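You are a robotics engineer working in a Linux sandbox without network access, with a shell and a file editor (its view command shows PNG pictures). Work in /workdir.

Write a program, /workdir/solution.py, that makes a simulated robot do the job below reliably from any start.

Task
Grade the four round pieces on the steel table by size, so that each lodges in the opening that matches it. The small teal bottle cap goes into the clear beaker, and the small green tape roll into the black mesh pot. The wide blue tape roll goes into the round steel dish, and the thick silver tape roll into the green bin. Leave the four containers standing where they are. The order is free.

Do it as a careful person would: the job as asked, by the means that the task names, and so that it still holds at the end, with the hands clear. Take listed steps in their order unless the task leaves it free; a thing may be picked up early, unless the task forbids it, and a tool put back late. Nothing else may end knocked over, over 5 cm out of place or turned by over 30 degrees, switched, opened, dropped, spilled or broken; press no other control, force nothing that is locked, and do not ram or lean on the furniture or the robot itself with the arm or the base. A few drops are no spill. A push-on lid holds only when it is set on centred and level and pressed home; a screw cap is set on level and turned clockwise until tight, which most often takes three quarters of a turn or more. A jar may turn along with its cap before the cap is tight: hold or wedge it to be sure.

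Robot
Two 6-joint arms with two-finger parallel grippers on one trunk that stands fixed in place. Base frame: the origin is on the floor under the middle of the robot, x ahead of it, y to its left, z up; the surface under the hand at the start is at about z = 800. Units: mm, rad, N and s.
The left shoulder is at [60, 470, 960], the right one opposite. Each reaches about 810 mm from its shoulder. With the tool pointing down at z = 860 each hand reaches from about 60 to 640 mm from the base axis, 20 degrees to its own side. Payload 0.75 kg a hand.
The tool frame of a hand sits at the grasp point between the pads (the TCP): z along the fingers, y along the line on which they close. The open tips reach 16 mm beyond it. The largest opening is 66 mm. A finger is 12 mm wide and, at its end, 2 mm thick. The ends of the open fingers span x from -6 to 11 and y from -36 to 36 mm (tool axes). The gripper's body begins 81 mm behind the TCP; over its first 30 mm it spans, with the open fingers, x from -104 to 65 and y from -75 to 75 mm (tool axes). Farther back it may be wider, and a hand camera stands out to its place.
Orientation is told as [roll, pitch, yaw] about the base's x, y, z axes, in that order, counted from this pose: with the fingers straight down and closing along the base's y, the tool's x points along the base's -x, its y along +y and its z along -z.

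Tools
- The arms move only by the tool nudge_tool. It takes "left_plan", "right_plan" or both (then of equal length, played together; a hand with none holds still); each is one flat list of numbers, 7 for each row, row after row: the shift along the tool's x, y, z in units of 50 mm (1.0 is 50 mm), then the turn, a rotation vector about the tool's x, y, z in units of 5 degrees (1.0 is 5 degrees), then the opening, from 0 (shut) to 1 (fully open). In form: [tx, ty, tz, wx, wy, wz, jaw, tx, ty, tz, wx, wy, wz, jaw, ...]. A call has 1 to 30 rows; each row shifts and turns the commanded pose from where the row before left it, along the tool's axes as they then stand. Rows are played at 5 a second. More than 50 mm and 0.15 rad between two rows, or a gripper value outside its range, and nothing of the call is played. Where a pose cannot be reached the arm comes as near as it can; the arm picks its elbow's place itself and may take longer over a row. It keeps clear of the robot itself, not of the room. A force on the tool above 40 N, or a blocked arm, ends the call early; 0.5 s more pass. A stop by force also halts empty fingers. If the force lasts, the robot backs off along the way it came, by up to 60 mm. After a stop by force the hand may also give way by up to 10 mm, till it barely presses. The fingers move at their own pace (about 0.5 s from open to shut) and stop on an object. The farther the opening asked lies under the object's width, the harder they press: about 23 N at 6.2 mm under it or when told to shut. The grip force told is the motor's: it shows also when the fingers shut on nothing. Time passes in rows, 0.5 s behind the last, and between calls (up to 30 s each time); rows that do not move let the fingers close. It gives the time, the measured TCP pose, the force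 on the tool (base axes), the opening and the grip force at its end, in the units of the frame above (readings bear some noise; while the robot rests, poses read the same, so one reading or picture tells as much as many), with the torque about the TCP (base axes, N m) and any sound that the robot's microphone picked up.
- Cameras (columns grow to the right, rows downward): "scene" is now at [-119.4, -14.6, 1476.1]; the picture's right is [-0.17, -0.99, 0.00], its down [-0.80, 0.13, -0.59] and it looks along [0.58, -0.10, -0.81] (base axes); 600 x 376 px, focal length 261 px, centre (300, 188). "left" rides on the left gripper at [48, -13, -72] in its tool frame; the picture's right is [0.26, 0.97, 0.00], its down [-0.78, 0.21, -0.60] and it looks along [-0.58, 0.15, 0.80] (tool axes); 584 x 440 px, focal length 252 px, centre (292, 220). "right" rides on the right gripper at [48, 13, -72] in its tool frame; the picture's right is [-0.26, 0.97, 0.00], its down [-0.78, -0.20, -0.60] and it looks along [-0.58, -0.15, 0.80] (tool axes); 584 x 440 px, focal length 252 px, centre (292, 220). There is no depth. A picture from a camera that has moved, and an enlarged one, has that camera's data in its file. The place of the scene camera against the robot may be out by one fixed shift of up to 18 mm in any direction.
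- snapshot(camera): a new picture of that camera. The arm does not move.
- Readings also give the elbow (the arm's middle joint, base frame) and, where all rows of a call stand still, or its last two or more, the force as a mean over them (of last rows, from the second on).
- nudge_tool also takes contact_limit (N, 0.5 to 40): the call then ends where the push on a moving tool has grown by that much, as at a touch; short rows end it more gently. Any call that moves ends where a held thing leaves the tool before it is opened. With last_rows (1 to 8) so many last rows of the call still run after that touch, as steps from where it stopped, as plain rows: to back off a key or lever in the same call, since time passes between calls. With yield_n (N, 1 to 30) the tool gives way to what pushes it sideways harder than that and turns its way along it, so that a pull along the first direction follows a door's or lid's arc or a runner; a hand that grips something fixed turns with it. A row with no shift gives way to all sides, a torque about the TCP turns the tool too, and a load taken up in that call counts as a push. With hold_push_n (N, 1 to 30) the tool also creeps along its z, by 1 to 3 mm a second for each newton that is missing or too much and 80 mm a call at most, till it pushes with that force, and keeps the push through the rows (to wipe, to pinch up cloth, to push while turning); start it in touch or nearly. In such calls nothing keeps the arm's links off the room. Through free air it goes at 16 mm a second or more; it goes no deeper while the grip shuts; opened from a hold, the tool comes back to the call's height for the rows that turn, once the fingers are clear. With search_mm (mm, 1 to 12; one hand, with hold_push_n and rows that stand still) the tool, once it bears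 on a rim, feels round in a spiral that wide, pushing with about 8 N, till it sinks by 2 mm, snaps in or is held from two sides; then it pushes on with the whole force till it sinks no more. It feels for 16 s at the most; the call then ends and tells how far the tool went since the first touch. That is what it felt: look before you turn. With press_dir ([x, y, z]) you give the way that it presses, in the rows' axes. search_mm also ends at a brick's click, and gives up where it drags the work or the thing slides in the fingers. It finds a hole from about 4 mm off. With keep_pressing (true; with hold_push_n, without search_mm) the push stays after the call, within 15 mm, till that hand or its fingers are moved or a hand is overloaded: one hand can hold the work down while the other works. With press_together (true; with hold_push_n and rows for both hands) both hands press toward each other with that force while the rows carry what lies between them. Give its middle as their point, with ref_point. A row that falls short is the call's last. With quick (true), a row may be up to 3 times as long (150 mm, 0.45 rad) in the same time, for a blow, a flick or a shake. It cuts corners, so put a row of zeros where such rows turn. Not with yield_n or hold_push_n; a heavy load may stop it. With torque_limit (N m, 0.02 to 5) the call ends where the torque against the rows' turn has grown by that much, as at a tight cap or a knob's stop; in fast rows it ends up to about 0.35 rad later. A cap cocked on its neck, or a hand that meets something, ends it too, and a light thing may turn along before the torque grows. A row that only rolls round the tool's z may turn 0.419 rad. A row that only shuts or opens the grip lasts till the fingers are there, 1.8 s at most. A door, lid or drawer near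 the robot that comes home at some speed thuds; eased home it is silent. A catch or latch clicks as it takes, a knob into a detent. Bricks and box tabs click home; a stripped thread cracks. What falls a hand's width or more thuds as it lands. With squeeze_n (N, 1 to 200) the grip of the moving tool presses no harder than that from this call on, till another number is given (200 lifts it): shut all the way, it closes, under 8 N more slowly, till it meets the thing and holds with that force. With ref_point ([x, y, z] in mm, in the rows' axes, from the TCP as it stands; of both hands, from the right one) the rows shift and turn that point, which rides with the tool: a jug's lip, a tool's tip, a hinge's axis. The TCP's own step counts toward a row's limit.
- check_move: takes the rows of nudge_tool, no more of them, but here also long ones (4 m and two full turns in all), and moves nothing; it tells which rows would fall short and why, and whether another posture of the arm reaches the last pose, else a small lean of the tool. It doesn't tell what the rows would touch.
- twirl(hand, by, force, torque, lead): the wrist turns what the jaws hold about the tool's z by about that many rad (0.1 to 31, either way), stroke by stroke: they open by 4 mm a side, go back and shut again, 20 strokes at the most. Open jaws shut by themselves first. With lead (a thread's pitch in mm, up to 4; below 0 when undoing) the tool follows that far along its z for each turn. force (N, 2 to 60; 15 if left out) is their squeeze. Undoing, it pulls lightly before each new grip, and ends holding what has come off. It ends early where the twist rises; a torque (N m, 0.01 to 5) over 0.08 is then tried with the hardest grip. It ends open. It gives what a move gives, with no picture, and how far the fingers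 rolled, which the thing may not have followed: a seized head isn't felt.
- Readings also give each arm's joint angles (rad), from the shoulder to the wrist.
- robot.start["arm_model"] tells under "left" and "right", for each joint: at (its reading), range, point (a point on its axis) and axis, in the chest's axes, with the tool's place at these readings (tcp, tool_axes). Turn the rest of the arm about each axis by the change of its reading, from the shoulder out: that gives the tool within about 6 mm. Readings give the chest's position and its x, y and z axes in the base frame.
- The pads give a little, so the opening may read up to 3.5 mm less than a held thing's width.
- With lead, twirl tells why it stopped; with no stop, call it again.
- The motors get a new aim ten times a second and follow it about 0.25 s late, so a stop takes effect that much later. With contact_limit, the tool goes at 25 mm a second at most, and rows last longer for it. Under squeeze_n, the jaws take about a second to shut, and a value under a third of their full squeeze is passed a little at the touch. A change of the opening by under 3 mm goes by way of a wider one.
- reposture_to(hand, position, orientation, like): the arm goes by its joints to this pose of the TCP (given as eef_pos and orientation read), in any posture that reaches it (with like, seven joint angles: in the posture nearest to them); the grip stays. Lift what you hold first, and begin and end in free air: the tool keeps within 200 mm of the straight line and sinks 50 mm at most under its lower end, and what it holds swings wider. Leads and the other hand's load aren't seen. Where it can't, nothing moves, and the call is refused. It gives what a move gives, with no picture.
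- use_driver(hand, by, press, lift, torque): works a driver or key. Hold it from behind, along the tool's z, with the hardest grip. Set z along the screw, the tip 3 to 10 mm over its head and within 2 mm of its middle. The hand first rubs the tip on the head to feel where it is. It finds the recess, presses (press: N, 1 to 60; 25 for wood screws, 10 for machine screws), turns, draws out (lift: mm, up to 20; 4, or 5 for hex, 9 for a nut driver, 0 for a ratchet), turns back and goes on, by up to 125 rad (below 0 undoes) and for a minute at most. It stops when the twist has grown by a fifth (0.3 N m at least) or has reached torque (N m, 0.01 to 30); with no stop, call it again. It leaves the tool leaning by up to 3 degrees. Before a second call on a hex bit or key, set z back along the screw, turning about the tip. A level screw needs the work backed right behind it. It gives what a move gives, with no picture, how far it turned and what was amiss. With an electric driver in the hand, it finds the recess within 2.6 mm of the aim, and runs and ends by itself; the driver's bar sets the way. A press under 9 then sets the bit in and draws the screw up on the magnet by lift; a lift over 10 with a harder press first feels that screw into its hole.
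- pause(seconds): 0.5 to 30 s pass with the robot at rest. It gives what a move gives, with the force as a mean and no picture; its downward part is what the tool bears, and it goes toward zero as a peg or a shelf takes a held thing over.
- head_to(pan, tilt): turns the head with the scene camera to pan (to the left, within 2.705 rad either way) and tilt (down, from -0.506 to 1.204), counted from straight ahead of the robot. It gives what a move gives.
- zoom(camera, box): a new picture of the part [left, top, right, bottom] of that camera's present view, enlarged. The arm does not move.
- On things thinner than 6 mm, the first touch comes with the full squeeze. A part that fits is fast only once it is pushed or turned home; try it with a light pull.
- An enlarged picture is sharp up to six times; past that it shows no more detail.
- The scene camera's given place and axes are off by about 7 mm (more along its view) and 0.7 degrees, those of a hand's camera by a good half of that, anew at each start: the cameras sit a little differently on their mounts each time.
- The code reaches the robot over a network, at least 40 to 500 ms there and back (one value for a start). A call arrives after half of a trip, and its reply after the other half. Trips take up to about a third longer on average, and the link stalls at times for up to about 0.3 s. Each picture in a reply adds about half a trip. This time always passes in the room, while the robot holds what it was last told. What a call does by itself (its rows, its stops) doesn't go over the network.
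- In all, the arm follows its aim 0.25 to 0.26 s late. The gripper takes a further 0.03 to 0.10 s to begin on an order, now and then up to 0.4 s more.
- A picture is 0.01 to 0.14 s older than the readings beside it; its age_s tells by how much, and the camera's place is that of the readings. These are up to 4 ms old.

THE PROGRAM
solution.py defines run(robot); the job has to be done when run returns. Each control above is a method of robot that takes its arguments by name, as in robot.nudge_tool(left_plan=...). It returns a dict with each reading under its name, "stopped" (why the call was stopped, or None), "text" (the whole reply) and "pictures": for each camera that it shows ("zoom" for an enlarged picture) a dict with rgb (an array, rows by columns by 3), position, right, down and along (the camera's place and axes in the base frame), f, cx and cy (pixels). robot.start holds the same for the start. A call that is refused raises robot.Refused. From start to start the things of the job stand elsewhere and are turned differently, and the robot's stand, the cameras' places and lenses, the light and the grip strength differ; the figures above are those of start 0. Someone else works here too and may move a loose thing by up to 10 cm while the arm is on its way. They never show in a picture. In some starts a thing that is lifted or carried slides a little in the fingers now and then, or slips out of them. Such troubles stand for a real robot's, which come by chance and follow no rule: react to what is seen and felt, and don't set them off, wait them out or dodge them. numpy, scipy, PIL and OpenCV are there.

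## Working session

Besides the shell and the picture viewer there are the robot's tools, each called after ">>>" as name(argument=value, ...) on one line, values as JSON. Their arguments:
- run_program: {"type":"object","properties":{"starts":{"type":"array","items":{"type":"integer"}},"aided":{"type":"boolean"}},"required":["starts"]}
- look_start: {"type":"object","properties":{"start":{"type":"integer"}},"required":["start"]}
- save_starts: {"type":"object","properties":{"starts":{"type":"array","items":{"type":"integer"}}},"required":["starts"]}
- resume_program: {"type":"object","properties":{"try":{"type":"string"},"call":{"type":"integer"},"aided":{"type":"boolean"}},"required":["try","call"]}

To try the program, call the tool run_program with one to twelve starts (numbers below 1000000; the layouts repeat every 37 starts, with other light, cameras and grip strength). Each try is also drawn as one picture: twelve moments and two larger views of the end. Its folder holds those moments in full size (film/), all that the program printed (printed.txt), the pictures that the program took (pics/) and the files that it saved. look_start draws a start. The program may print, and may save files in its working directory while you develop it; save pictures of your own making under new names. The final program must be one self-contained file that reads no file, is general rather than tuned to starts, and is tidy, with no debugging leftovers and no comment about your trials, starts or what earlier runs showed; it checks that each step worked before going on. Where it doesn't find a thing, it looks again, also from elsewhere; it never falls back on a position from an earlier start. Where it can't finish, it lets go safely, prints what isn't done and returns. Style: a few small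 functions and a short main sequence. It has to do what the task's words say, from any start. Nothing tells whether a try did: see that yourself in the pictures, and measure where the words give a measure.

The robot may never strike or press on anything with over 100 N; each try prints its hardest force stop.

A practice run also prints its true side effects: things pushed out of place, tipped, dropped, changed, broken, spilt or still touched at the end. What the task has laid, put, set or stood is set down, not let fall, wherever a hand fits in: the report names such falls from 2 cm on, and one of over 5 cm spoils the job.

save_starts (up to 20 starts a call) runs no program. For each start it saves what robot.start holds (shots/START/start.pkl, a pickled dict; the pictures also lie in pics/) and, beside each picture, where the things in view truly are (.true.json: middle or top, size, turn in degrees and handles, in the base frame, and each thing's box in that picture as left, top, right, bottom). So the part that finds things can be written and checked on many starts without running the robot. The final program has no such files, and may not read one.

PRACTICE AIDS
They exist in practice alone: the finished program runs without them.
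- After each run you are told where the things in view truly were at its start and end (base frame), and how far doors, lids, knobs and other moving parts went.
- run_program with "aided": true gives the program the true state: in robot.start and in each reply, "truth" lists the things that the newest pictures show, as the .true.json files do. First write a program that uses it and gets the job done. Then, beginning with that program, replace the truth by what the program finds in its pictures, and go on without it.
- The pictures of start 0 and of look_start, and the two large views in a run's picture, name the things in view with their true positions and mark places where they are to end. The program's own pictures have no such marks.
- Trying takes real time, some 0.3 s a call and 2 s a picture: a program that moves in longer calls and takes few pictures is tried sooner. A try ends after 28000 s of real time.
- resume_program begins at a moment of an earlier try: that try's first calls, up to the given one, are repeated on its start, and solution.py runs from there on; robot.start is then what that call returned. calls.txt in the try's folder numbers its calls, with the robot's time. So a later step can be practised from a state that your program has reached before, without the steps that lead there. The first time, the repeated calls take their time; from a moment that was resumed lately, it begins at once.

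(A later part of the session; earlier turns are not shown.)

>>> run_program(starts=[5,6,16,10], aided=true)

```text
start 5: the program ran to its end; ended at 390 s after 297 calls; force stops 0; side effects: none; picture: runs/007_start5/film.png
truly, at the start (base frame, mm): lid middle [350.0, 97.0, 812.0], turned -90.0 degrees; lab beaker middle [480.0, -29.0, 847.0], turned 113.0 degrees; insulating tape middle [347.0, -58.0, 809.0], turned -163.0 degrees; pen pot middle [590.0, 5.0, 849.0], turned 6.0 degrees; masking tape middle [341.0, 253.0, 812.0], turned -168.0 degrees; steel parts dish middle [586.0, 249.0, 821.0], turned -88.0 degrees; duct tape middle [347.0, -259.0, 824.0], turned -43.0 degrees; green parts bin middle [521.0, -254.0, 862.0], turned -1.0 degrees
truly, at the end (base frame, mm): lab beaker middle [483.0, -22.0, 847.0], turned 117.0 degrees; insulating tape middle [347.0, -56.0, 809.0], turned -161.0 degrees; pen pot middle [606.0, 14.0, 849.0], turned 9.0 degrees; masking tape middle [591.0, 246.0, 826.0], turned -168.0 degrees; steel parts dish middle [586.0, 248.0, 821.0], turned -88.0 degrees; duct tape middle [521.0, -286.0, 828.0], turned -95.0 degrees; green parts bin middle [521.0, -254.0, 862.0], turned -1.0 degrees
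Setback: the pot is no longer under the hand.
Setback: the pot is no longer under the hand.
Setback: the pot is not where it was seen.
Setback: the pot is no longer under the hand.
Setback: the pot is not where it was seen.
Not done: the green roll is not in the pot.
clock 390 real 766 calls 297

start 6: the program ran to its end; ended at 255 s after 185 calls; force stops 0; side effects: none; picture: runs/007_start6/film.png
truly, at the start (base frame, mm): lid middle [350.0, -87.0, 812.0], turned -90.0 degrees; lab beaker middle [597.0, -63.0, 847.0], turned -2.0 degrees; insulating tape middle [350.0, -165.0, 809.0], turned 107.0 degrees; pen pot middle [524.0, -280.0, 849.0], turned 102.0 degrees; masking tape middle [323.0, 48.0, 812.0], turned -173.0 degrees; steel parts dish middle [542.0, 115.0, 821.0], turned -174.0 degrees; duct tape middle [339.0, -333.0, 824.0], turned 51.0 degrees; green parts bin middle [573.0, -498.0, 862.0], turned 99.0 degrees
truly, at the end (base frame, mm): lab beaker middle [592.0, -65.0, 847.0], turned -3.0 degrees; insulating tape middle [517.0, -273.0, 813.0], turned 49.0 degrees; pen pot middle [519.0, -278.0, 849.0], turned 103.0 degrees; masking tape middle [550.0, 109.0, 826.0], turned -159.0 degrees; steel parts dish middle [546.0, 110.0, 821.0], turned 179.0 degrees; duct tape middle [572.0, -495.0, 828.0], turned 107.0 degrees; green parts bin middle [573.0, -498.0, 862.0], turned 99.0 degrees
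clock 253 real 439 calls 185

start 16: the program ran to its end; ended at 1016 s after 587 calls; force stops 0; side effects: cleaner/cap on the floor; beaker broken; picture: runs/007_start16/film.png
truly, at the start (base frame, mm): lid middle [400.0, 14.0, 812.0], turned -90.0 degrees; lab beaker middle [527.0, 109.0, 847.0], turned 83.0 degrees; insulating tape middle [413.0, -81.0, 809.0], turned -151.0 degrees; pen pot middle [639.0, -45.0, 849.0], turned 164.0 degrees; masking tape middle [441.0, 233.0, 812.0], turned -8.0 degrees; steel parts dish middle [710.0, 126.0, 821.0], turned -43.0 degrees; duct tape middle [383.0, -316.0, 824.0], turned -112.0 degrees; green parts bin middle [594.0, -425.0, 862.0], turned -176.0 degrees
truly, at the end (base frame, mm): insulating tape middle [407.0, -85.0, 809.0], turned -156.0 degrees; pen pot middle [643.0, -48.0, 849.0], turned 165.0 degrees; masking tape middle [715.0, 125.0, 826.0], turned -35.0 degrees; steel parts dish middle [710.0, 126.0, 821.0], turned -43.0 degrees; duct tape middle [598.0, -443.0, 828.0], turned -165.0 degrees; green parts bin middle [594.0, -425.0, 862.0], turned -176.0 degrees
Setback: something is in the way over the pot.
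Setback: the pot is no longer under the hand.
Setback: the pot is no longer under the hand.
Setback: the pot is no longer under the hand.
Setback: the pot is no longer under the hand.
Not done: the green roll is not in the pot.
Setback: the cap is nowhere to be seen.
Setback: the cap is nowhere to be seen.
Setback: the cap is nowhere to be seen.
Setback: the cap is nowhere to be seen.
Setback: the cap is nowhere to be seen.
Not done: the cap is not in the beaker.
clock 1016 real 1855 calls 587

start 10: the program ran to its end; ended at 376 s after 274 calls; force stops 2, the hardest at 40 N; side effects: none; picture: runs/007_start10/film.png
truly, at the start (base frame, mm): lid middle [350.0, -1.0, 812.0], turned -90.0 degrees; lab beaker middle [596.0, 20.0, 847.0], turned -32.0 degrees; insulating tape middle [340.0, -111.0, 809.0], turned 126.0 degrees; pen pot middle [452.0, -31.0, 849.0], turned -106.0 degrees; masking tape middle [422.0, 140.0, 812.0], turned 145.0 degrees; steel parts dish middle [621.0, 255.0, 821.0], turned 5.0 degrees; duct tape middle [373.0, -446.0, 824.0], turned -172.0 degrees; green parts bin middle [624.0, -350.0, 862.0], turned -89.0 degrees
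truly, at the end (base frame, mm): lid middle [593.0, 23.0, 816.0], turned -73.0 degrees; lab beaker middle [590.0, 25.0, 847.0], turned -33.0 degrees; insulating tape middle [458.0, -35.0, 813.0], turned 25.0 degrees; pen pot middle [455.0, -35.0, 849.0], turned -111.0 degrees; masking tape middle [620.0, 255.0, 826.0], turned 169.0 degrees; steel parts dish middle [620.0, 254.0, 821.0], turned 6.0 degrees; duct tape middle [635.0, -354.0, 828.0], turned -112.0 degrees; green parts bin middle [624.0, -350.0, 862.0], turned -89.0 degrees
Setback: the silver roll did not go down into the bin.
Setback: the bin is not where it was seen.
Setback: the beaker is no longer under the hand.
clock 374 real 720 calls 274
```

```bash
cd /workdir; cat > dev/lg.sh <<'E'
#!/bin/bash
# usage: lg.sh run t0 t1 [all]
if [ -z "$4" ]; then F="fit scene\|fingers\|nudge\|plan_grasp"; else F="fingers\|plan_grasp\|fit scene"; fi
sed 's/  */ /g; s/\[ /[/g; s/ \]/]/g; s/ score//; s/ fit hand//; s/ [0-9.]*s$//' /workdir/runs/$1/log.txt | awk -v a=${2:-0} -v b=${3:-9999} '$1>=a && $1<=b' | grep -v "$F" | cut -c1-160
E
chmod +x dev/lg.sh; grep -h CHECK runs/007*/log.txt | sed 's/  */ /g'; dev/lg.sh 007_start16 130 330
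```

```text
 56.8 #49 CHECK bin grip [ 5.2 -46.5 -9.8] want [-17.5 0.1 -70.8] believed [-19.2 -0.5 56.2] ERROR [ 21.2 -10.5 -43.2]
123.2 #93 CHECK bin grip [ 3.9 -46.5 -7.6] want [ -0. 0. -88.5] believed [ 1.1 0.8 38.6] ERROR [ 7.9 -5.8 -2.6]
194.9 #143 CHECK dish grip [ 2.1 46.8 0.9] want [ 0. 0. -15.3] believed [-1.4 0.4 13. ] ERROR [-0.6 -0.4 -1. ]
251.8 #184 CHECK pot grip [ 3.2 -22.8 -0.3] want [ 0. 0. -35.6] believed [-0.8 1.2 21.9] ERROR [ 2.8 -3.2 -1.9]
320.8 #235 CHECK beaker grip [ 3.6 -1.5 0.3] want [ 0. -0. -1.9] believed [-0.3 1.3 27. ] ERROR [ 4.3 -1.3 -1. ]
357.9 #260 CHECK beaker grip [ 3.7 -2.1 0.7] want [ 4.6 -4.6 -3.1] believed [ 6.6 -3.2 30.2] ERROR [ 3.4 0.2 -0.2]
 58.9 #45 CHECK bin grip [ -0.9 -46.2 -8.2] want [ 1. -17.5 -88.9] believed [ 1. -16.7 25.4] ERROR [ 4. -0.3 -1.4]
149.4 #102 CHECK dish grip [ 0.8 44.3 -4.6] want [ 4.7 2.3 -1.1] believed [ 2.3 3.2 36. ] ERROR [ 2.7 0.8 -0. ]
349.2 #229 CHECK pot grip [ 1.8 -23.4 -0.3] want [-2. -2. -7.7] believed [-3.4 -2.5 43.5] ERROR [ 2.4 5.5 -2.5]
458.7 #296 CHECK beaker grip [-0.9 -1.6 -0.2] want [ 4.6 -4.6 -9.4] believed [ 4.6 -4. 25.2] ERROR [ 1.4 2. -0.2]
 44.1 #34 CHECK bin grip [ -0.3 -46.5 -6.7] want [ -0.7 -35. -95.4] believed [ 0.3 -35.7 33.9] ERROR [-0.3 4.7 -7.9]
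113.8 #98 CHECK dish grip [ 1.9 46.3 2.2] want [ 0. 0. -14.8] believed [ 1.5 -0.3 21.4] ERROR [ 5.5 -1.7 -11.4]
167.1 #140 CHECK pot grip [ 1.3 23. 3.9] want [ 0. 0. -10.8] believed [-0.6 1.3 30.8] ERROR [ 8.6 3.7 -3.8]
199.7 #164 CHECK pot grip [ 1.4 23.2 4.3] want [ 0. 0. -7.7] believed [-0.4 1. 34. ] ERROR [ 8.4 4. -4. ]
250.3 #201 CHECK pot grip [ 1.6 23.3 4.3] want [ 0. 0. -7.7] believed [ 1.4 0.1 32.5] ERROR [ 8.6 3.9 -3.5]
353.3 #274 CHECK beaker grip [1.1 0. 2.1] want [ 4.6 -4.6 -4.8] believed [ 6.4 -5.7 31.1] ERROR [ 2.6 3.7 -1.1]
 48.1 #34 CHECK bin grip [ 4.9 -46.7 -7.1] want [ 0. 0. -88.9] believed [-0.3 -0. 22. ] ERROR [-0.7 -1. -2. ]
119.7 #85 CHECK dish grip [ 0.1 46.9 2.3] want [ 0. -0. -14.] believed [-1. 2.2 22.9] ERROR [ 6. -3.2 -8.9]
179.1 #129 CHECK pot grip [ 2.7 -23.8 4. ] want [ 0. 0. -42.2] believed [-1.3 1. 31.8] ERROR [ 0.3 0. -2.8]
239.5 #173 CHECK beaker grip [ 3.6 -0.9 0.5] want [ 0. -0. -4.1] believed [-0.3 1.4 34.3] ERROR [ 0.3 0.6 -0.3]
133.2 #88 place
133.2 #88 first_sight dish
137.9 #92 pic28 blue roll 0.46 [666.6 348.2 997.] moved [-8.5 1.4 3.9] vs true [0.6 0.2 -8.]
137.9 #92 pic28 dish 0.86 [710. 130.9 847.1] moved [7.1 7.9 3.] vs true [0. 4.9 5.1]
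137.9 #92 shift [4.4 3.7 5.1] skew [1.4 0.3 0.] mount [-4.7 -0.4 6.5]
137.9 #92 home_in dish
144.7 #96 pic29 blue roll 0.41 [710.3 135. 925.5] moved [-0.1 0.1 -0.] vs true [-5.7 3. -11.5]
144.7 #96 pic29 dish 0.30 [716.2 132.5 846.7] moved [6.2 1.6 -0.5] vs true [6.2 6.5 4.7]
149.4 #102 pic34 blue roll 0.39 [709.9 133.4 894.9] moved [0.1 0. -0.1] vs true [-5.1 3.4 -10.1]
149.4 #102 pic34 dish 0.39 [710.6 128.9 846.8] moved [0.5 -2. -0.3] vs true [0.6 2.9 4.8]
149.4 #102 homed dish goal [695.5 91.2 856.2] off [2.2 -0.9 -37.3]
149.4 #102 CHECK dish grip [0.8 44.3 -4.6] want [4.7 2.3 -1.1] believed [2.3 3.2 36.] ERROR [2.7 0.8 -0.]
156.1 #106 let_go
167.1 #112 survey
167.1 #116 plan right 89.0 lean 20.0
167.1 #116 pick green roll
167.1 #116 first_sight green roll
177.8 #118 pic39 green roll 0.65 [415.9 -71.4 817.9] moved [-19.7 26. -2.5] vs true [2.9 9.6 -1.1]
177.8 #118 shift [2.3 4.1 -1.1] skew [0.1 1. 3.1] mount [0.2 2. -2.5]
177.8 #118 plan right 88.6 lean 20.0
177.8 #118 home_in green roll
187.9 #125 pic40 green roll 0.66 [406.5 -69.7 822.5] moved [-9.4 1.7 4.7] vs true [-6.5 11.3 3.5]
190.0 #127 pic41 green roll 0.61 [405.8 -70.2 822.2] moved [-0.8 -0.5 -0.4] vs true [-7.2 10.8 3.2]
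190.0 #127 homed green roll goal [387.6 -54. 825.9] off [-0.2 -1.3 -26.6]
199.8 #133 place
199.8 #133 first_sight pot
203.2 #136 pic42 green roll 0.44 [601.3 -106.1 995.2] moved [-2.8 -0.6 1.9] vs true [-9.7 4.9 -7.8]
203.2 #136 pic42 pot 0.46 [638.8 -27.6 901.1] moved [5.1 9.5 5.2] vs true [-0.2 17.4 3.1]
203.2 #136 shift [7.4 13.6 4.1] skew [0.1 1. 3.1] mount [0.2 2. -2.4]
203.2 #136 home_in pot
214.6 #144 SETBACK home_in something is in the way over the pot
214.6 #144 SETBACK place something is in the way over the pot
222.3 #148 survey
222.3 #152 place
222.3 #152 first_sight pot
234.6 #155 pic47 green roll 0.43 [598.8 -99.8 992.3] moved [0.2 -0.2 0.1] vs true [-11.2 5.2 -11.7]
234.6 #155 pic47 pot 0.47 [636.4 -30. 904.5] moved [-2.4 -2.4 3.4] vs true [-2.6 15. 6.5]
234.6 #155 shift [5. 11.3 7.5] skew [0.1 1. 3.1] mount [0.2 2. -2.4]
234.6 #155 home_in pot
240.0 #159 pic48 green roll 0.45 [629.3 -33.4 970.5] moved [0.5 0.1 -0.] vs true [-15.7 5.6 -19.5]
240.0 #159 pic48 pot 0.43 [644.9 -21.8 895.1] moved [8.5 8.2 -9.4] vs true [5.9 23.2 -2.9]
244.6 #163 pic49 green roll 0.43 [639.3 -27.8 939.8] moved [-0.7 -0.1 0.] vs true [-16.7 6.2 -20.2]
244.6 #163 pic49 pot 0.31 [642.4 -34.5 896.2] moved [-2.5 -12.7 1.] vs true [3.4 10.5 -1.8]
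246.6 #165 pic50 green roll 0.38 [637.7 -37.9 918.5] moved [0.5 0.1 -0.] vs true [-16.3 6.1 -18.5]
246.6 #165 pic50 pot 0.23 [647.8 -40. 899.7] moved [5.5 -5.5 3.5] vs true [5.8 7. -2.3]
246.6 #165 SETBACK home_in the pot is no longer under the hand
246.6 #165 SETBACK place the pot is no longer under the hand
255.7 #169 survey
255.7 #173 place
255.7 #173 first_sight pot
267.8 #176 pic55 green roll 0.43 [599.5 -102.8 997.8] moved [-0.3 -0.2 0.5] vs true [-11.5 4.2 -12.2]
267.8 #176 pic55 pot 0.48 [629.5 -37.7 909.7] moved [-10.5 -4.9 5.2] vs true [-13.5 10.3 11.7]
267.8 #176 shift [-5.6 6.3 12.7] skew [0.1 1. 3.1] mount [0.2 2. -2.4]
267.8 #176 home_in pot
272.1 #179 pic56 green roll 0.52 [627. -41.1 978.8] moved [0.3 0.3 -0.4] vs true [-13. 4.9 -20.2]
272.1 #179 pic56 pot 0.43 [631.1 -33.4 906.6] moved [1.7 4.2 -3.] vs true [-11.9 14.6 8.6]
275.5 #182 pic57 green roll 0.55 [625.6 -36.9 954.] moved [0. -0. 0.1] vs true [-13.4 4.1 -21.]
275.5 #182 pic57 pot 0.32 [637.1 -33.8 901.6] moved [6. -0.4 -5.] vs true [-5.9 14.2 3.6]
277.5 #184 pic58 green roll 0.56 [628.6 -36.8 939.3] moved [-0.4 0.2 0.4] vs true [-13.4 4.2 -19.7]
277.5 #184 pic58 pot 0.30 [634.7 -36.9 904.1] moved [-2.4 -3.1 2.4] vs true [-8.3 11.1 6.1]
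279.6 #186 pic59 green roll 0.56 [632.1 -39.9 936.7] moved [-0.1 -0. -0.] vs true [-13.9 5.1 -20.3]
279.6 #186 pic59 pot 0.29 [634.1 -36.7 904.3] moved [-0.6 0.3 0.3] vs true [-8.9 11.3 6.3]
279.6 #186 SETBACK home_in the pot is no longer under the hand
279.6 #186 SETBACK place the pot is no longer under the hand
288.9 #190 survey
288.9 #194 place
288.9 #194 first_sight pot
300.9 #197 pic64 green roll 0.43 [597. -103.9 993.8] moved [-0.1 -0.2 0.] vs true [-12. 5.1 -12.2]
300.9 #197 pic64 pot 0.48 [639.8 -33.5 904.5] moved [10.3 4.2 -5.1] vs true [-3.2 14.5 6.5]
300.9 #197 shift [4.7 10.5 7.5] skew [0.1 1. 3.1] mount [0.2 2. -2.4]
300.9 #197 home_in pot
312.3 #206 pic65 green roll 0.51 [633.4 -40.3 978.1] moved [0.5 -0.2 -0.3] vs true [-13.6 3.7 -20.9]
312.3 #206 pic65 pot 0.44 [630.6 -33.8 906.6] moved [-9.2 -0.3 2.1] vs true [-12.4 14.2 8.6]
314.7 #208 pic66 green roll 0.57 [624.2 -42.8 932.1] moved [-0.6 0.1 0.6] vs true [-13.8 5.2 -18.9]
314.7 #208 pic66 pot 0.29 [634.5 -36.7 904.3] moved [4. -2.9 -2.3] vs true [-8.5 11.3 6.3]
314.7 #208 SETBACK home_in the pot is no longer under the hand
314.7 #208 SETBACK place the pot is no longer under the hand
323.4 #212 survey
323.4 #216 place
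323.4 #216 first_sight pot
```

View /workdir/runs/007_start16/film.png

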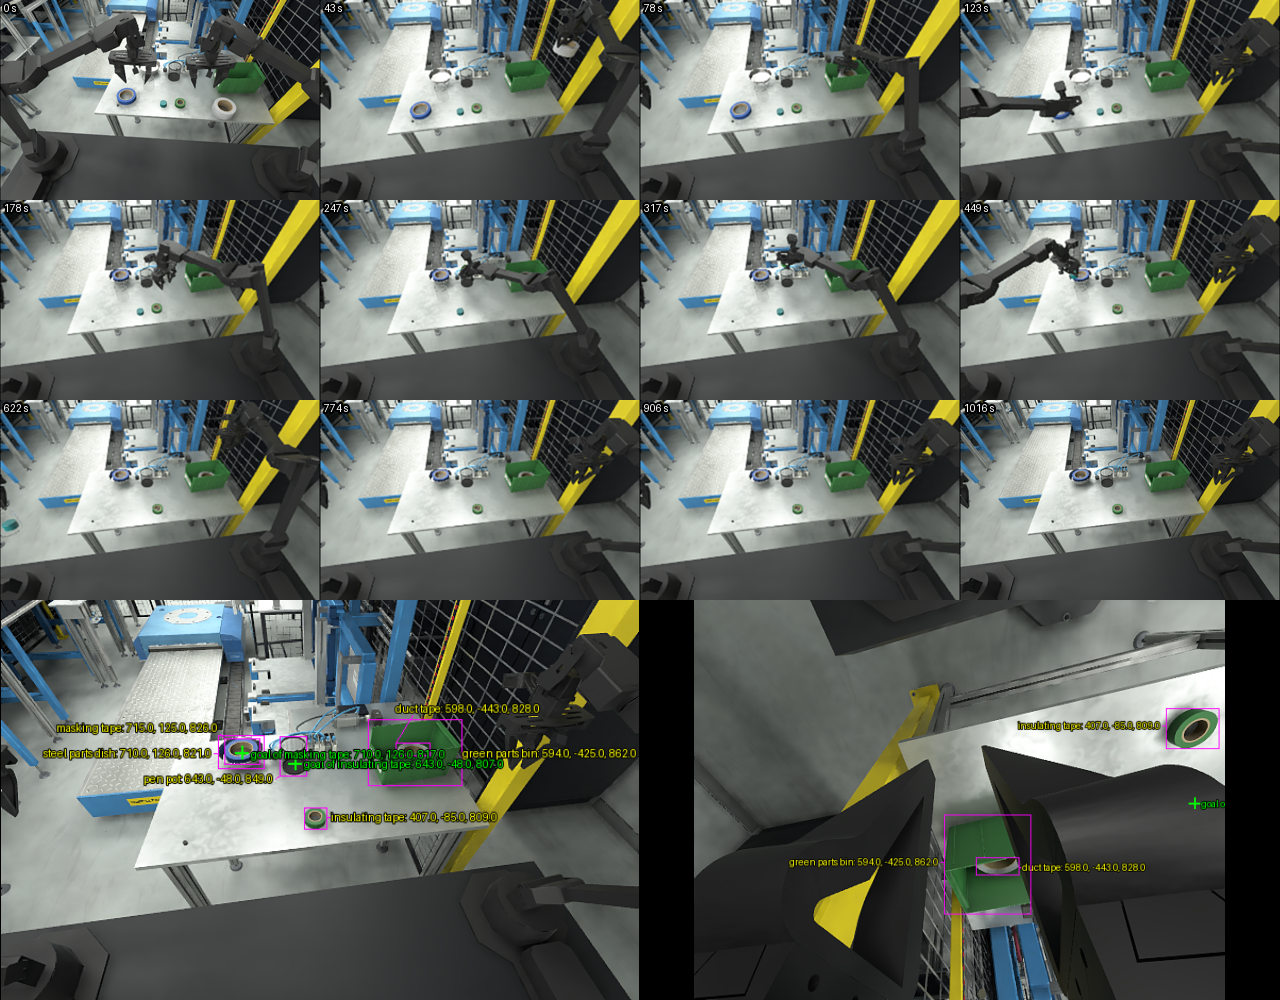

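```bash
cd /workdir; dev/lg.sh 007_start16 440 500 all; dev/lg.sh 007_start16 203 216 all; dev/lg.sh 007_start16 345 375 all
```

```text
440.9 #282 nudge l 3 [398.2 13. 831.6] [-1.7 -20.3 -52.9] F [0.5 -0.5 5.3] open 66.0 
442.2 #283 nudge l 1 [399.1 12.8 827.4] [-1.5 -20.3 -53.] F [3.8 -2. 5.4] open 66.0 
443.9 #284 nudge l 3 [399. 13.5 826.1] [-1.3 -20.5 -53.1] F [1.6 -0.8 4.7] open 38.4 
445.8 #285 nudge l 5 [398.5 12.4 965.5] [-1.4 -17.5 -53.3] F [-1.4 2.2 -8.7] open 38.4 
447.0 #286 nudge l 1 [399.9 12.2 994.9] [-1.2 -20.7 -53.2] F [15.3 -21.1 5.5] open 38.4 
447.0 #286 place
447.0 #286 first_sight beaker
449.0 #287 nudge l 5 [512. 124. 1008.8] [-2.6 -21.8 -37.5] F [-21.1 13.9 -7.8] open 38.4 
450.1 #288 nudge l 1 [520.9 122.3 990.7] [-1.4 -20.6 -37.9] F [-20.9 15.6 -7.2] open 38.4 
450.1 #289 pic86 cap 0.62 [519.9 121. 991.] moved [-1.1 -1.5 2.3] vs true [-4.1 -3. 2.]
450.1 #289 pic86 beaker 0.69 [526.2 108.7 898.1] moved [2.4 6.2 2.2] vs true [-0.8 -0.3 3.1]
450.1 #289 shift [0.1 -2. 4.1] skew [1.4 0.3 0.] mount [-4.9 -0.4 7.1]
450.1 #289 home_in beaker
452.7 #290 nudge l 1 [530.4 107.6 992.8] [-1.7 -24.9 -37.] F [-10.2 8.2 0.2] open 38.4 
454.1 #291 nudge l 2 [533.3 104.1 967.7] [-1.7 -26. -36.8] F [5.3 -3.7 8.] open 38.4 
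455.2 #292 nudge l 1 [530.3 105.7 958.4] [-1.2 -25.1 -37.4] F [8.2 -5.6 6.] open 38.4 
455.2 #293 pic87 cap 0.61 [529.1 103.9 957.4] moved [0.3 -1. -1.1] vs true [-3.9 -3.1 -0.6]
455.2 #293 pic87 beaker 0.59 [526.5 109.4 897.1] moved [0.3 0.7 -1.] vs true [-0.5 0.4 2.1]
457.5 #294 nudge l 2 [529.1 104.4 941.9] [-1.8 -25.4 -37.1] F [4.1 -3.7 7.8] open 38.4 
458.7 #295 nudge l 1 [529.9 106.5 934.5] [-1.5 -25.5 -37.2] F [5.1 -3.5 6.5] open 38.4 
458.7 #296 pic88 cap 0.63 [529.5 105.5 934.4] moved [0.3 0.8 1.] vs true [-3.5 -1.5 0.4]
458.7 #296 pic88 beaker 0.60 [526.1 109.4 897.3] moved [-0.4 0. 0.2] vs true [-0.9 0.4 2.3]
458.7 #296 homed beaker goal [529.9 106.5 899.2] off [0. -0.6 -34.6]
458.7 #296 CHECK beaker grip [-0.9 -1.6 -0.2] want [4.6 -4.6 -9.4] believed [4.6 -4. 25.2] ERROR [1.4 2. -0.2]
461.1 #297 nudge l 3 [530.9 106.8 922.5] [-1.4 -25.4 -37.2] F [5.3 -3.5 6.7] open 38.4 
462.8 #298 nudge l 3 [530.6 107.3 911.4] [-1.5 -25.3 -37.] F [5. -3.7 5.6] open 38.4 
464.3 #299 nudge l 3 [530. 106.6 899.5] [-1.5 -25.3 -37.1] F [4.4 -3.2 7.8] open 38.4 
464.3 #300 pic89 cap 0.71 [529.5 107.6 900.2] moved [0.1 2.1 0.6] vs true [-3.5 0.6 1.2]
464.3 #300 pic89 beaker 0.52 [524.8 109.8 894.] moved [-1.2 0.3 -3.3] vs true [-2.2 0.8 -1.]
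464.3 #300 let_go
472.4 #301 nudge l 3 [529.7 106.2 899.1] [-1.7 -25.3 -37.] F [2.9 -2. 1.6] open 40.5 
474.1 #302 nudge l 3 [526.9 107.9 952.7] [-1.5 -22. -37.2] F [-3.4 2. -10.3] open 40.8 
475.3 #303 nudge l 1 [528.9 105.4 981.7] [-1.8 -25.1 -37.1] F [-1.5 1.7 -9.5] open 40.8 
479.0 #304 nudge l 14 [248. 453.3 1125.] [-3.6 -2. -0.1] F [9.4 -1.8 6.7] open 40.8 
480.1 #305 nudge l 1 [246.9 451. 1123.4] [-1.6 -1.3 0.] F [0.1 0.5 4.1] open 40.8 
480.1 #305 survey
480.1 #309 look_for beaker
491.4 #310 nudge l 11 [473.2 170. 1067.4] [-1.2 -14.4 -36.6] F [-18.2 13.2 -12.4] open 41.1 
492.6 #311 nudge l 1 [473.4 166. 1081.1] [-1.3 -15.2 -37.5] F [-20. 14.2 -14.3] open 41.4 
492.6 #312 pic94 beaker 0.36 [513.5 148.3 897.9] moved [-12.6 37.6 3.9] vs true [48.5 -26.7 -188.1]
498.0 #313 nudge l 11 [251. 448.7 1116.1] [-2.1 0.3 -0.7] F [10.1 -1.2 7.] open 41.4 
203.2 #135 nudge r 1 [589.7 -87. 997.1] [0. -40.9 34.1] F [-13.7 -11.6 -2.3] open 13.5 
203.2 #136 pic42 green roll 0.44 [601.3 -106.1 995.2] moved [-2.8 -0.6 1.9] vs true [-9.7 4.9 -7.8]
203.2 #136 pic42 pot 0.46 [638.8 -27.6 901.1] moved [5.1 9.5 5.2] vs true [-0.2 17.4 3.1]
203.2 #136 shift [7.4 13.6 4.1] skew [0.1 1. 3.1] mount [0.2 2. -2.4]
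203.2 #136 home_in pot
206.1 #137 nudge r 4 [629.1 -16.3 1003.8] [24.1 -57.5 5.6] F [-18.7 -16.9 -2.6] open 13.5 
207.5 #138 nudge r 1 [625.3 -11.2 994.6] [24.6 -57.4 5.6] F [11.9 12.1 0.9] open 13.5 
208.6 #139 nudge r 1 [623.1 -11.7 992.] [23.8 -56.5 6.6] F [1.1 1.9 -7.8] open 13.5 
209.7 #140 nudge r 1 [623.1 -12.4 1007.8] [25. -57.8 5.5] F [22.8 20.9 0.4] open 13.5 
211.1 #141 nudge r 2 [622.2 -13.5 990.7] [25.2 -58.1 5.4] F [18. 18. -0.5] open 13.5 
212.2 #142 nudge r 1 [624. -16.6 987.6] [25.7 -57.9 5.] F [-2.8 -2.1 -4.1] open 13.5 
213.3 #143 nudge r 1 [625.6 -18.5 989.1] [25.3 -58.2 4.6] F [-12. -12.5 -4.8] open 13.5 
214.6 #144 nudge r 1 [624.2 -14.4 994.7] [25.7 -58.1 4.9] F [-12.6 -12.6 -0.3] open 13.5 
214.6 #144 SETBACK home_in something is in the way over the pot
214.6 #144 SETBACK place something is in the way over the pot
215.7 #145 nudge r 1 [623.6 -14.5 994.8] [25.1 -57.7 5.5] F [-12.7 -12.3 -5.1] open 13.5 
345.6 #225 nudge r 1 [627.3 -19.2 994.7] [36.9 -46. -12.3] F [-5.9 -3.2 -5.1] open 13.2 
346.8 #226 nudge r 1 [628.8 -20.1 996.1] [37.3 -46.2 -12.5] F [-7.3 -5.3 -5.3] open 13.2 
346.8 #227 pic72 green roll 0.47 [633.4 -40.5 987.4] moved [0.4 -0. -0.4] vs true [-13.6 3.5 -20.6]
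346.8 #227 pic72 pot 0.45 [632.3 -34.1 905.4] moved [-8.2 -1. 1.3] vs true [-10.7 13.9 7.4]
349.2 #228 nudge r 2 [624.3 -20.2 963.3] [36.1 -46.1 -12.1] F [16.2 12.5 2.] open 13.2 
349.2 #229 pic73 green roll 0.55 [628.5 -40.4 953.1] moved [-0.1 0.2 0.2] vs true [-13.5 4.6 -20.9]
349.2 #229 pic73 pot 0.32 [636.5 -33.3 902.6] moved [4.3 0.8 -2.8] vs true [-6.5 14.7 4.6]
349.2 #229 homed pot goal [624.6 -19.7 912.5] off [1.4 0.4 -51.2]
349.2 #229 CHECK pot grip [1.8 -23.4 -0.3] want [-2. -2. -7.7] believed [-3.4 -2.5 43.5] ERROR [2.4 5.5 -2.5]
351.8 #230 nudge r 3 [624.3 -19.1 958.1] [37.3 -46.3 -12.5] F [8.3 9.9 2.7] open 13.2 
353.3 #231 nudge r 3 [624.4 -18.5 955.] [37.7 -46.3 -12.6] F [-13.5 -9.7 0.8] open 13.2 
354.9 #232 nudge r 3 [625.5 -20.8 939.4] [36.3 -45.5 -12.1] F [-17.9 -15.1 -0.8] open 13.2 
356.4 #233 nudge r 3 [626.1 -20.2 930.1] [36.6 -46. -12.] F [4. 5.3 4.1] open 13.2 
357.9 #234 nudge r 3 [625.8 -20. 922.] [36.8 -46.1 -12.1] F [4.6 3. 5.1] open 13.2 
359.2 #235 nudge r 2 [625.2 -21.5 912.2] [36.5 -45.9 -12.2] F [4.1 3.6 5.5] open 13.2 
359.2 #236 pic74 green roll 0.30 [628.8 -41. 901.8] moved [-0.8 0.6 -0.5] vs true [-15.2 6. -21.2]
359.2 #236 pic74 pot 0.23 [638.9 -36. 902.5] moved [2.4 -2.6 -0.1] vs true [-4.1 12. 4.5]
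359.2 #236 SETBACK place the pot is no longer under the hand
361.9 #237 nudge r 3 [624.8 -20.5 975.8] [33.5 -44.2 -10.] F [4. 3.4 -6.1] open 13.2 
363.3 #238 nudge r 2 [623. -20.8 1013.] [36.6 -45.9 -12.1] F [20.3 18.3 1.1] open 13.2 
367.6 #239 nudge r 17 [245.9 -453. 1119.7] [3.1 -3.1 -3.] F [8.7 1.1 7.2] open 13.2 
368.8 #240 nudge r 1 [245.9 -452.1 1119.9] [0.1 -1.1 -3.5] F [-6.9 -2.3 -9.8] open 13.2 
368.8 #240 survey
368.8 #244 put_back
```

```bash
cd /workdir/dev; python3 show.py 3 007_start16:42,48,49,50,57,59 007_start5:$(grep "hand.* pot score" ../runs/007_start5/log.txt | grep -o "pic[0-9]*" | tr -d pic | head -6 | paste -sd,)
```

```text
(no output)
```

View /tmp/a.png

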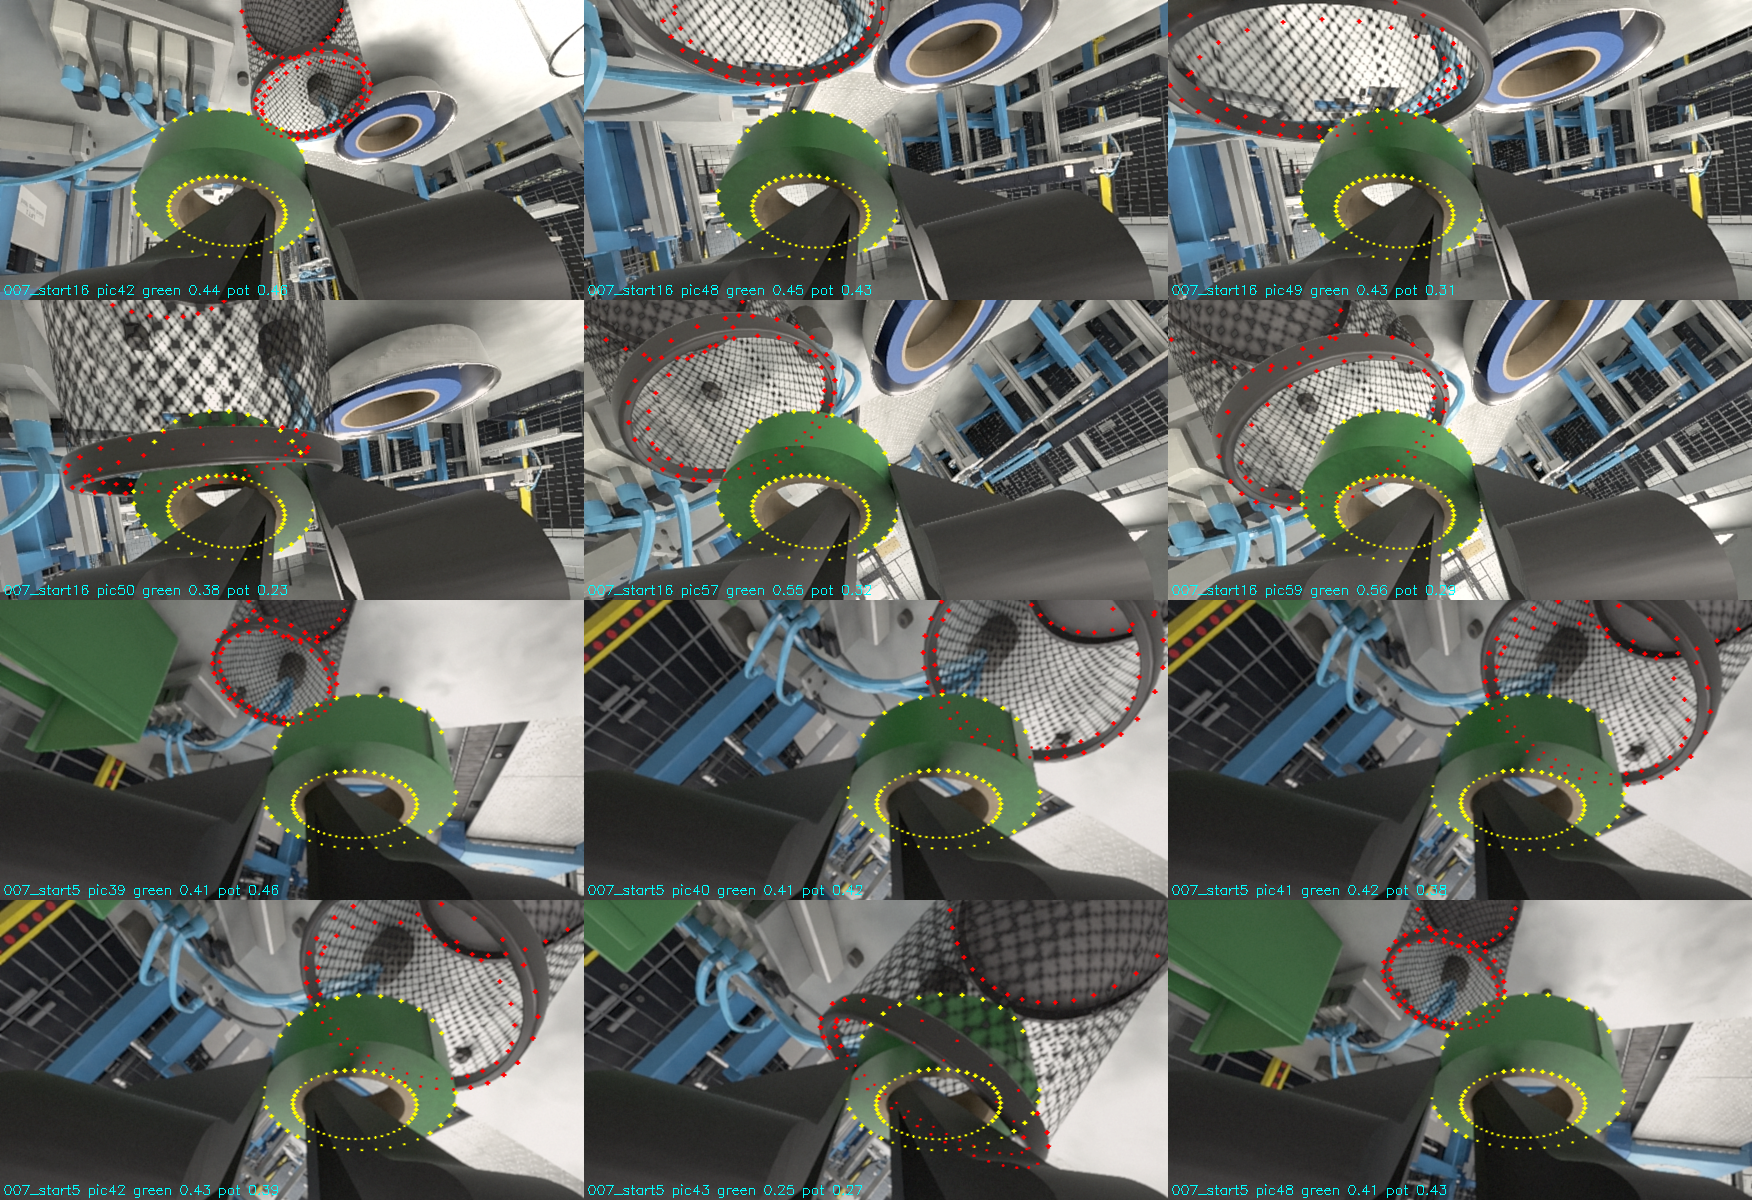

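```bash
cd /workdir; dev/lg.sh 007_start10 10 112 all; dev/lg.sh 007_start10 310 374 | grep -v plan;  grep -h -A1 "let_go" runs/007_start{5,6,10}/log.txt | grep -o "open.*"
```

```text
 16.7 #8 nudge r 5 [336.8 -474.6 985.5] [0.4 -0.8 1.9] F [1.8 1.1 7.] open 66.0 
 17.7 #9 nudge r 1 [338.6 -474.5 977.6] [0.1 0.4 2.4] F [-6.2 -0.7 1.7] open 66.0 
 17.7 #10 pic5 silver roll 0.77 [371.7 -449.7 847.1] moved [22.4 9.4 -0.9] vs true [-1.3 -3.7 -0.9]
 17.7 #10 shift [22.4 11.5 -0.5] skew [0.9 0. 0.] mount [9.4 -0.9 -7.1]
 17.7 #10 plan right 20.2 lean 0.0
 17.7 #10 home_in silver roll
 20.6 #11 nudge r 3 [359.6 -402.8 979.6] [-1. 0.4 18.3] F [-12.1 -3.1 -5.3] open 46.9 
 22.0 #12 nudge r 3 [363.6 -399.2 944.4] [-1.2 -0.2 19.4] F [2.7 0.2 6.3] open 46.9 
 23.4 #13 nudge r 3 [359.6 -399.4 904.6] [-0.8 -0.2 19.7] F [2.1 2.1 6.] open 46.9 
 23.4 #14 pic6 silver roll 0.71 [375.3 -446.9 848.1] moved [3.6 0.7 0.6] vs true [2.3 -0.9 0.1]
 25.2 #15 nudge r 2 [362.5 -399.7 877.2] [-0.7 0.1 19.3] F [3.8 1.7 6.5] open 46.9 
 25.2 #16 pic7 silver roll 0.71 [375.4 -446.8 847.3] moved [0.1 0.1 -0.8] vs true [2.4 -0.8 -0.7]
 25.2 #16 homed silver roll goal [363.4 -400.1 841.3] off [0.2 -0.4 -35.4]
 27.1 #17 nudge r 3 [363.1 -401.6 863.9] [-1. 0.5 18.8] F [1. -1.3 6.] open 46.9 
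 28.5 #18 nudge r 3 [363.9 -400.9 852.1] [-0.9 0. 18.7] F [2.2 -0.3 6.] open 46.9 
 29.7 #19 nudge r 2 [363.5 -399.8 840.8] [-1. -0.3 19.1] F [3.1 -0.3 6.5] open 46.9 
 31.3 #20 nudge r 3 [363.4 -399.6 840.1] [-1. -0.2 19.1] F [0.7 -0.8 7.3] open 18.4 
 33.1 #21 nudge r 5 [360. -400.6 992.4] [-0.9 2.2 19.2] F [-0.2 -0.3 -10.9] open 18.4 
 34.1 #22 nudge r 1 [363.8 -398.4 1007.9] [-0.8 0.1 19.2] F [0.7 1. -11.3] open 18.4 
 34.1 #22 place
 34.1 #22 first_sight bin
 36.2 #23 nudge r 7 [563.7 -481.8 1105.3] [0.7 -21.4 12.4] F [-21.8 11.3 -14.] open 18.2 
 37.2 #24 nudge r 1 [570.7 -483.1 1099.] [0.6 -20.9 12.7] F [-22. 16. -10.3] open 18.4 
 38.2 #25 nudge r 1 [571.1 -483.4 1097.7] [0.1 -20.8 12.9] F [4.8 19.7 11.8] open 18.4 
 39.2 #26 nudge r 1 [570.5 -483.7 1095.] [-0.4 -20.4 13.7] F [6.8 25.2 13.1] open 18.4 
 39.2 #27 pic8 silver roll 0.65 [571.8 -529.7 1102.7] moved [-4.6 2. 4.] vs true [-6.2 0.3 -20.3]
 39.2 #27 pic8 bin 0.43 [641.3 -339.6 894.6] moved [22.2 14.5 -29.9] vs true [17.3 10.4 -30.4]
 39.2 #27 shift [47. 3. -44.3] skew [-4.8 0.1 -1.8] mount [8.8 -0.9 -5.7]
 39.2 #27 home_in bin
 44.0 #28 nudge r 15 [662. -429.7 1026.9] [31.9 -11. -86.5] F [-23.4 -3.9 -8.4] open 17.9 
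 45.6 #29 nudge r 3 [660. -358.2 1051.8] [33.5 -6.9 -81.4] F [-24.6 -5.6 -10.8] open 17.9 
 47.0 #30 nudge r 3 [659.9 -356.9 1013.1] [33.1 -6.6 -81.1] F [9.2 2.3 3.9] open 17.9 
 48.1 #31 nudge r 1 [658.2 -356.3 1002.4] [32.8 -6.3 -81.] F [9.9 2.5 2.4] open 17.9 
 48.1 #32 pic9 silver roll 0.69 [613.1 -359.2 983.8] moved [0.3 -1.5 -1.5] vs true [-12.9 -1.2 -34.2]
 48.1 #32 pic9 bin 0.27 [658.1 -356.4 879.4] moved [14.5 6.3 -1.3] vs true [34.1 -6.4 -45.6]
 52.0 #37 nudge r 2 [658.2 -358.2 988.7] [33.2 -6.3 -80.8] F [6.5 1.6 4.] open 17.9 
 53.0 #38 nudge r 1 [658.1 -360.5 981.5] [33.4 -6.5 -81.7] F [6.6 0. 3.6] open 17.9 
 53.0 #39 pic14 silver roll 0.69 [612.9 -363.4 962.] moved [0. -0. -0.1] vs true [-13.1 -1.4 -35.]
 53.0 #39 pic14 bin 0.28 [661.7 -361.7 882.2] moved [18.1 1. 1.5] vs true [37.7 -11.7 -42.8]
 56.8 #44 nudge r 1 [657.7 -359.6 976.5] [32.8 -6.5 -81.4] F [-16.7 -4.2 -4.2] open 17.9 
 56.8 #45 pic19 silver roll 0.68 [611.8 -361.9 957.2] moved [-0.6 -0.1 -0.2] vs true [-14.2 -0.9 -34.8]
 56.8 #45 pic19 bin 0.27 [663.5 -359.1 881.6] moved [19.9 3.6 0.9] vs true [39.5 -9.1 -43.4]
 56.8 #49 homed bin goal [657.5 -357.7 848.2] off [1.6 0.7 -127.]
 56.8 #49 CHECK bin grip [5.2 -46.5 -9.8] want [-17.5 0.1 -70.8] believed [-19.2 -0.5 56.2] ERROR [21.2 -10.5 -43.2]
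 60.9 #50 nudge r 3 [661.3 -357.4 969.3] [33.3 -6.4 -81.] F [3.9 0.8 4.5] open 17.9 
 62.2 #51 nudge r 3 [657.3 -357.6 954.9] [32.9 -6.2 -81.] F [6.2 1.3 4.3] open 17.9 
 63.6 #52 nudge r 3 [658.3 -358.6 945.9] [33.3 -6.6 -81.2] F [4.2 0.3 4.4] open 17.9 
 65.0 #53 nudge r 3 [656.8 -357.9 931.7] [32.9 -6.4 -81.3] F [-6.1 -1.7 0.] open 17.9 
 66.4 #54 nudge r 3 [657.6 -357.3 922.] [33.2 -6.6 -81.1] F [3.9 0.3 3.7] open 17.9 
 67.8 #55 nudge r 3 [657.6 -356.7 910.1] [33.2 -6.4 -81.2] F [3.5 0.9 4.6] open 17.9 
 69.2 #56 nudge r 3 [657.6 -356.7 897.3] [32.6 -6.5 -81.1] F [2.6 0.7 4.3] open 17.9 
 70.6 #57 nudge r 3 [659.1 -357. 890.7] [33.6 -6.6 -80.9] F [8. 2.4 8.5] open 17.9 
 72.0 #58 nudge r 3 [660.2 -358.1 889.4] [34.3 -6.4 -81.3] F [7.2 1.4 12.3] open 18.2 
 73.4 #59 nudge r 3 [660.5 -359.3 885.5] [34.3 -6.3 -81.5] F [1.7 -0.3 15.] open 18.9 
 74.8 #60 nudge r 3 [660.3 -359.6 881.9] [34. -6.3 -81.7] F [7.7 -0.7 18.4] open 19.6 
 74.8 #60 SETBACK place the silver roll did not go down into the bin
 76.5 #61 nudge r 5 [660.3 -356.3 990.] [27.2 -6.6 -80.8] F [-1.1 -0.5 -10.5] open 17.5 
 77.7 #62 nudge r 2 [659.1 -356.7 1054.8] [33.5 -6.3 -81.4] F [6.3 1. -6.1] open 17.5 
 81.3 #63 nudge r 14 [248.2 -451.6 1127.7] [5.7 -2.4 1.6] F [9.2 2. 5.5] open 17.5 
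 82.3 #64 nudge r 1 [245.6 -452. 1123.4] [4.4 -1.3 1.8] F [1.6 -1.1 3.3] open 17.5 
 82.3 #64 survey
 82.3 #68 place
 82.3 #68 first_sight bin
 91.8 #69 nudge r 11 [584.6 -482.4 1036.6] [7.3 -18.8 10.3] F [-21.8 12.9 -8.6] open 17.5 
 92.8 #70 nudge r 1 [591.7 -482.7 1042.2] [7.4 -20.7 10.4] F [-26.6 21.6 -13.6] open 17.5 
 93.9 #71 nudge r 1 [593.5 -482.8 1045.] [7.1 -21.3 10.9] F [-14.3 29.1 -9.6] open 17.7 
 95.1 #72 nudge r 1 [594.9 -482.9 1045.3] [6.3 -21.7 11.4] F [7.3 35.5 -3.4] open 18.2 
 95.1 #73 pic28 silver roll 0.66 [595.7 -530.1 1049.3] moved [-1.2 0.3 -2.2] vs true [-6.3 -3.1 -22.7]
 95.1 #73 pic28 bin 0.39 [664.3 -330.2 857.4] moved [20.8 32.4 -23.3] vs true [40.3 19.8 -67.6]
 95.1 #73 SETBACK first_sight the bin is not where it was seen
 95.1 #73 SETBACK place the bin is not where it was seen
 97.1 #74 nudge r 11 [588. -481.9 1044.9] [5.3 -21.4 13.2] F [-20.7 2.7 -10.9] open 17.2 stopped in row 2 (right hand): the force on the tool passed its limit a
 99.9 #75 nudge r 10 [255.7 -450.5 1117.9] [4.8 -1.4 1.9] F [10.3 -0.8 5.5] open 17.2 
100.9 #76 nudge r 1 [247.9 -450.3 1119.2] [4.8 0. 1.5] F [7. -0.8 -0.3] open 17.2 
100.9 #76 survey
100.9 #80 place
100.9 #80 first_sight bin
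110.3 #81 nudge r 10 [554.3 -482.9 1100.] [7. -15.7 11.5] F [-23.2 14. -13.2] open 17.2 
111.3 #82 nudge r 1 [559.9 -483.2 1099.8] [6.7 -16.3 12.3] F [-27.5 23.4 -12.9] open 17.2 
311.2 #226 pic69 cap 0.48 [554.3 67. 996.4] moved [-2.2 -0.1 -0.9] vs true [-9.7 -3. -10.6]
311.2 #226 pic69 beaker 0.64 [594.3 13.5 895.6] moved [-0.1 1. -0.1] vs true [-1.7 -6.5 0.6]
311.2 #226 shift [19.8 17.4 1.6] skew [-1.9 1. 0.] mount [2. 2.5 0.]
311.2 #226 home_in beaker
315.9 #230 pic70 cap 0.58 [586.6 16.8 961.4] moved [-0.3 0.2 0.] vs true [-15.4 -4.2 -15.6]
315.9 #230 pic70 beaker 0.60 [593.1 10. 896.5] moved [-1.2 -3.5 0.9] vs true [-2.9 -10. 1.5]
319.0 #233 pic71 cap 0.56 [586.6 15.3 938.7] moved [-0.2 0.4 0.] vs true [-16.4 -4.7 -16.3]
319.0 #233 pic71 beaker 0.48 [590.9 10.2 896.6] moved [-2.2 0.2 0.1] vs true [-5.1 -9.8 1.6]
320.8 #235 pic72 cap 0.50 [583.9 15.7 931.6] moved [-0. -0.1 0.] vs true [-16.1 -4.3 -16.4]
320.8 #235 pic72 beaker 0.47 [591.1 9.6 896.2] moved [0.3 -0.7 -0.5] vs true [-4.9 -10.4 1.2]
320.8 #235 homed beaker goal [586.5 14.4 905.8] off [0.3 -1.3 -28.9]
320.8 #235 CHECK beaker grip [3.6 -1.5 0.3] want [0. -0. -1.9] believed [-0.3 1.3 27.] ERROR [4.3 -1.3 -1.]
325.5 #239 pic73 cap 0.48 [585.7 12.9 903.7] moved [1.6 -0.3 -0.1] vs true [-15.3 -5.1 -16.3]
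325.5 #239 pic73 beaker 0.24 [594.7 7.4 892.4] moved [3.6 -2.2 -3.8] vs true [-2.3 -12.6 -2.6]
325.5 #239 SETBACK place the beaker is no longer under the hand
335.2 #244 survey
335.2 #248 place
335.2 #248 first_sight beaker
350.1 #253 pic78 cap 0.48 [549.7 67.3 992.7] moved [2.8 -2.9 -1.3] vs true [-5.3 -6.7 -11.3]
350.1 #253 pic78 beaker 0.63 [591. 15.1 895.9] moved [-0.3 -0.5 0.2] vs true [-2. -6.9 0.9]
350.1 #253 shift [19.5 16.9 1.9] skew [-1.9 1. 0.] mount [2. 2.5 0.]
350.1 #253 home_in beaker
356.0 #258 pic79 cap 0.50 [583.2 14.8 961.4] moved [-5.4 1.6 0.1] vs true [-16.8 -6.2 -16.6]
356.0 #258 pic79 beaker 0.62 [591.3 11.5 895.5] moved [0.3 -3.6 -0.4] vs true [-1.7 -10.5 0.5]
357.9 #260 pic80 cap 0.48 [587.1 13.6 935.6] moved [0.7 1.1 -0.] vs true [-15.9 -5.4 -16.4]
357.9 #260 pic80 beaker 0.47 [588. 12.5 897.1] moved [-3.3 1. 1.6] vs true [-5. -9.5 2.1]
357.9 #260 homed beaker goal [587.6 12.8 905.6] off [-2.1 -1.3 -33.3]
357.9 #260 CHECK beaker grip [3.7 -2.1 0.7] want [4.6 -4.6 -3.1] believed [6.6 -3.2 30.2] ERROR [3.4 0.2 -0.2]
364.0 #265 pic81 cap 0.50 [586.7 12.1 903.1] moved [1.6 0.9 -0.1] vs true [-15.3 -4.9 -15.9]
364.0 #265 pic81 beaker 0.33 [587.6 8.9 896.8] moved [-0.4 -3.6 -0.2] vs true [-5.4 -13.1 1.8]
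364.0 #265 let_go
open 33.3 
open 27.7 
open 23.2 
open 46.3 
open 33.2 
open 27.5 
open 18.0 
open 43.2 
open 33.1 
open 28.1 
open 19.8 
open 46.2 
```

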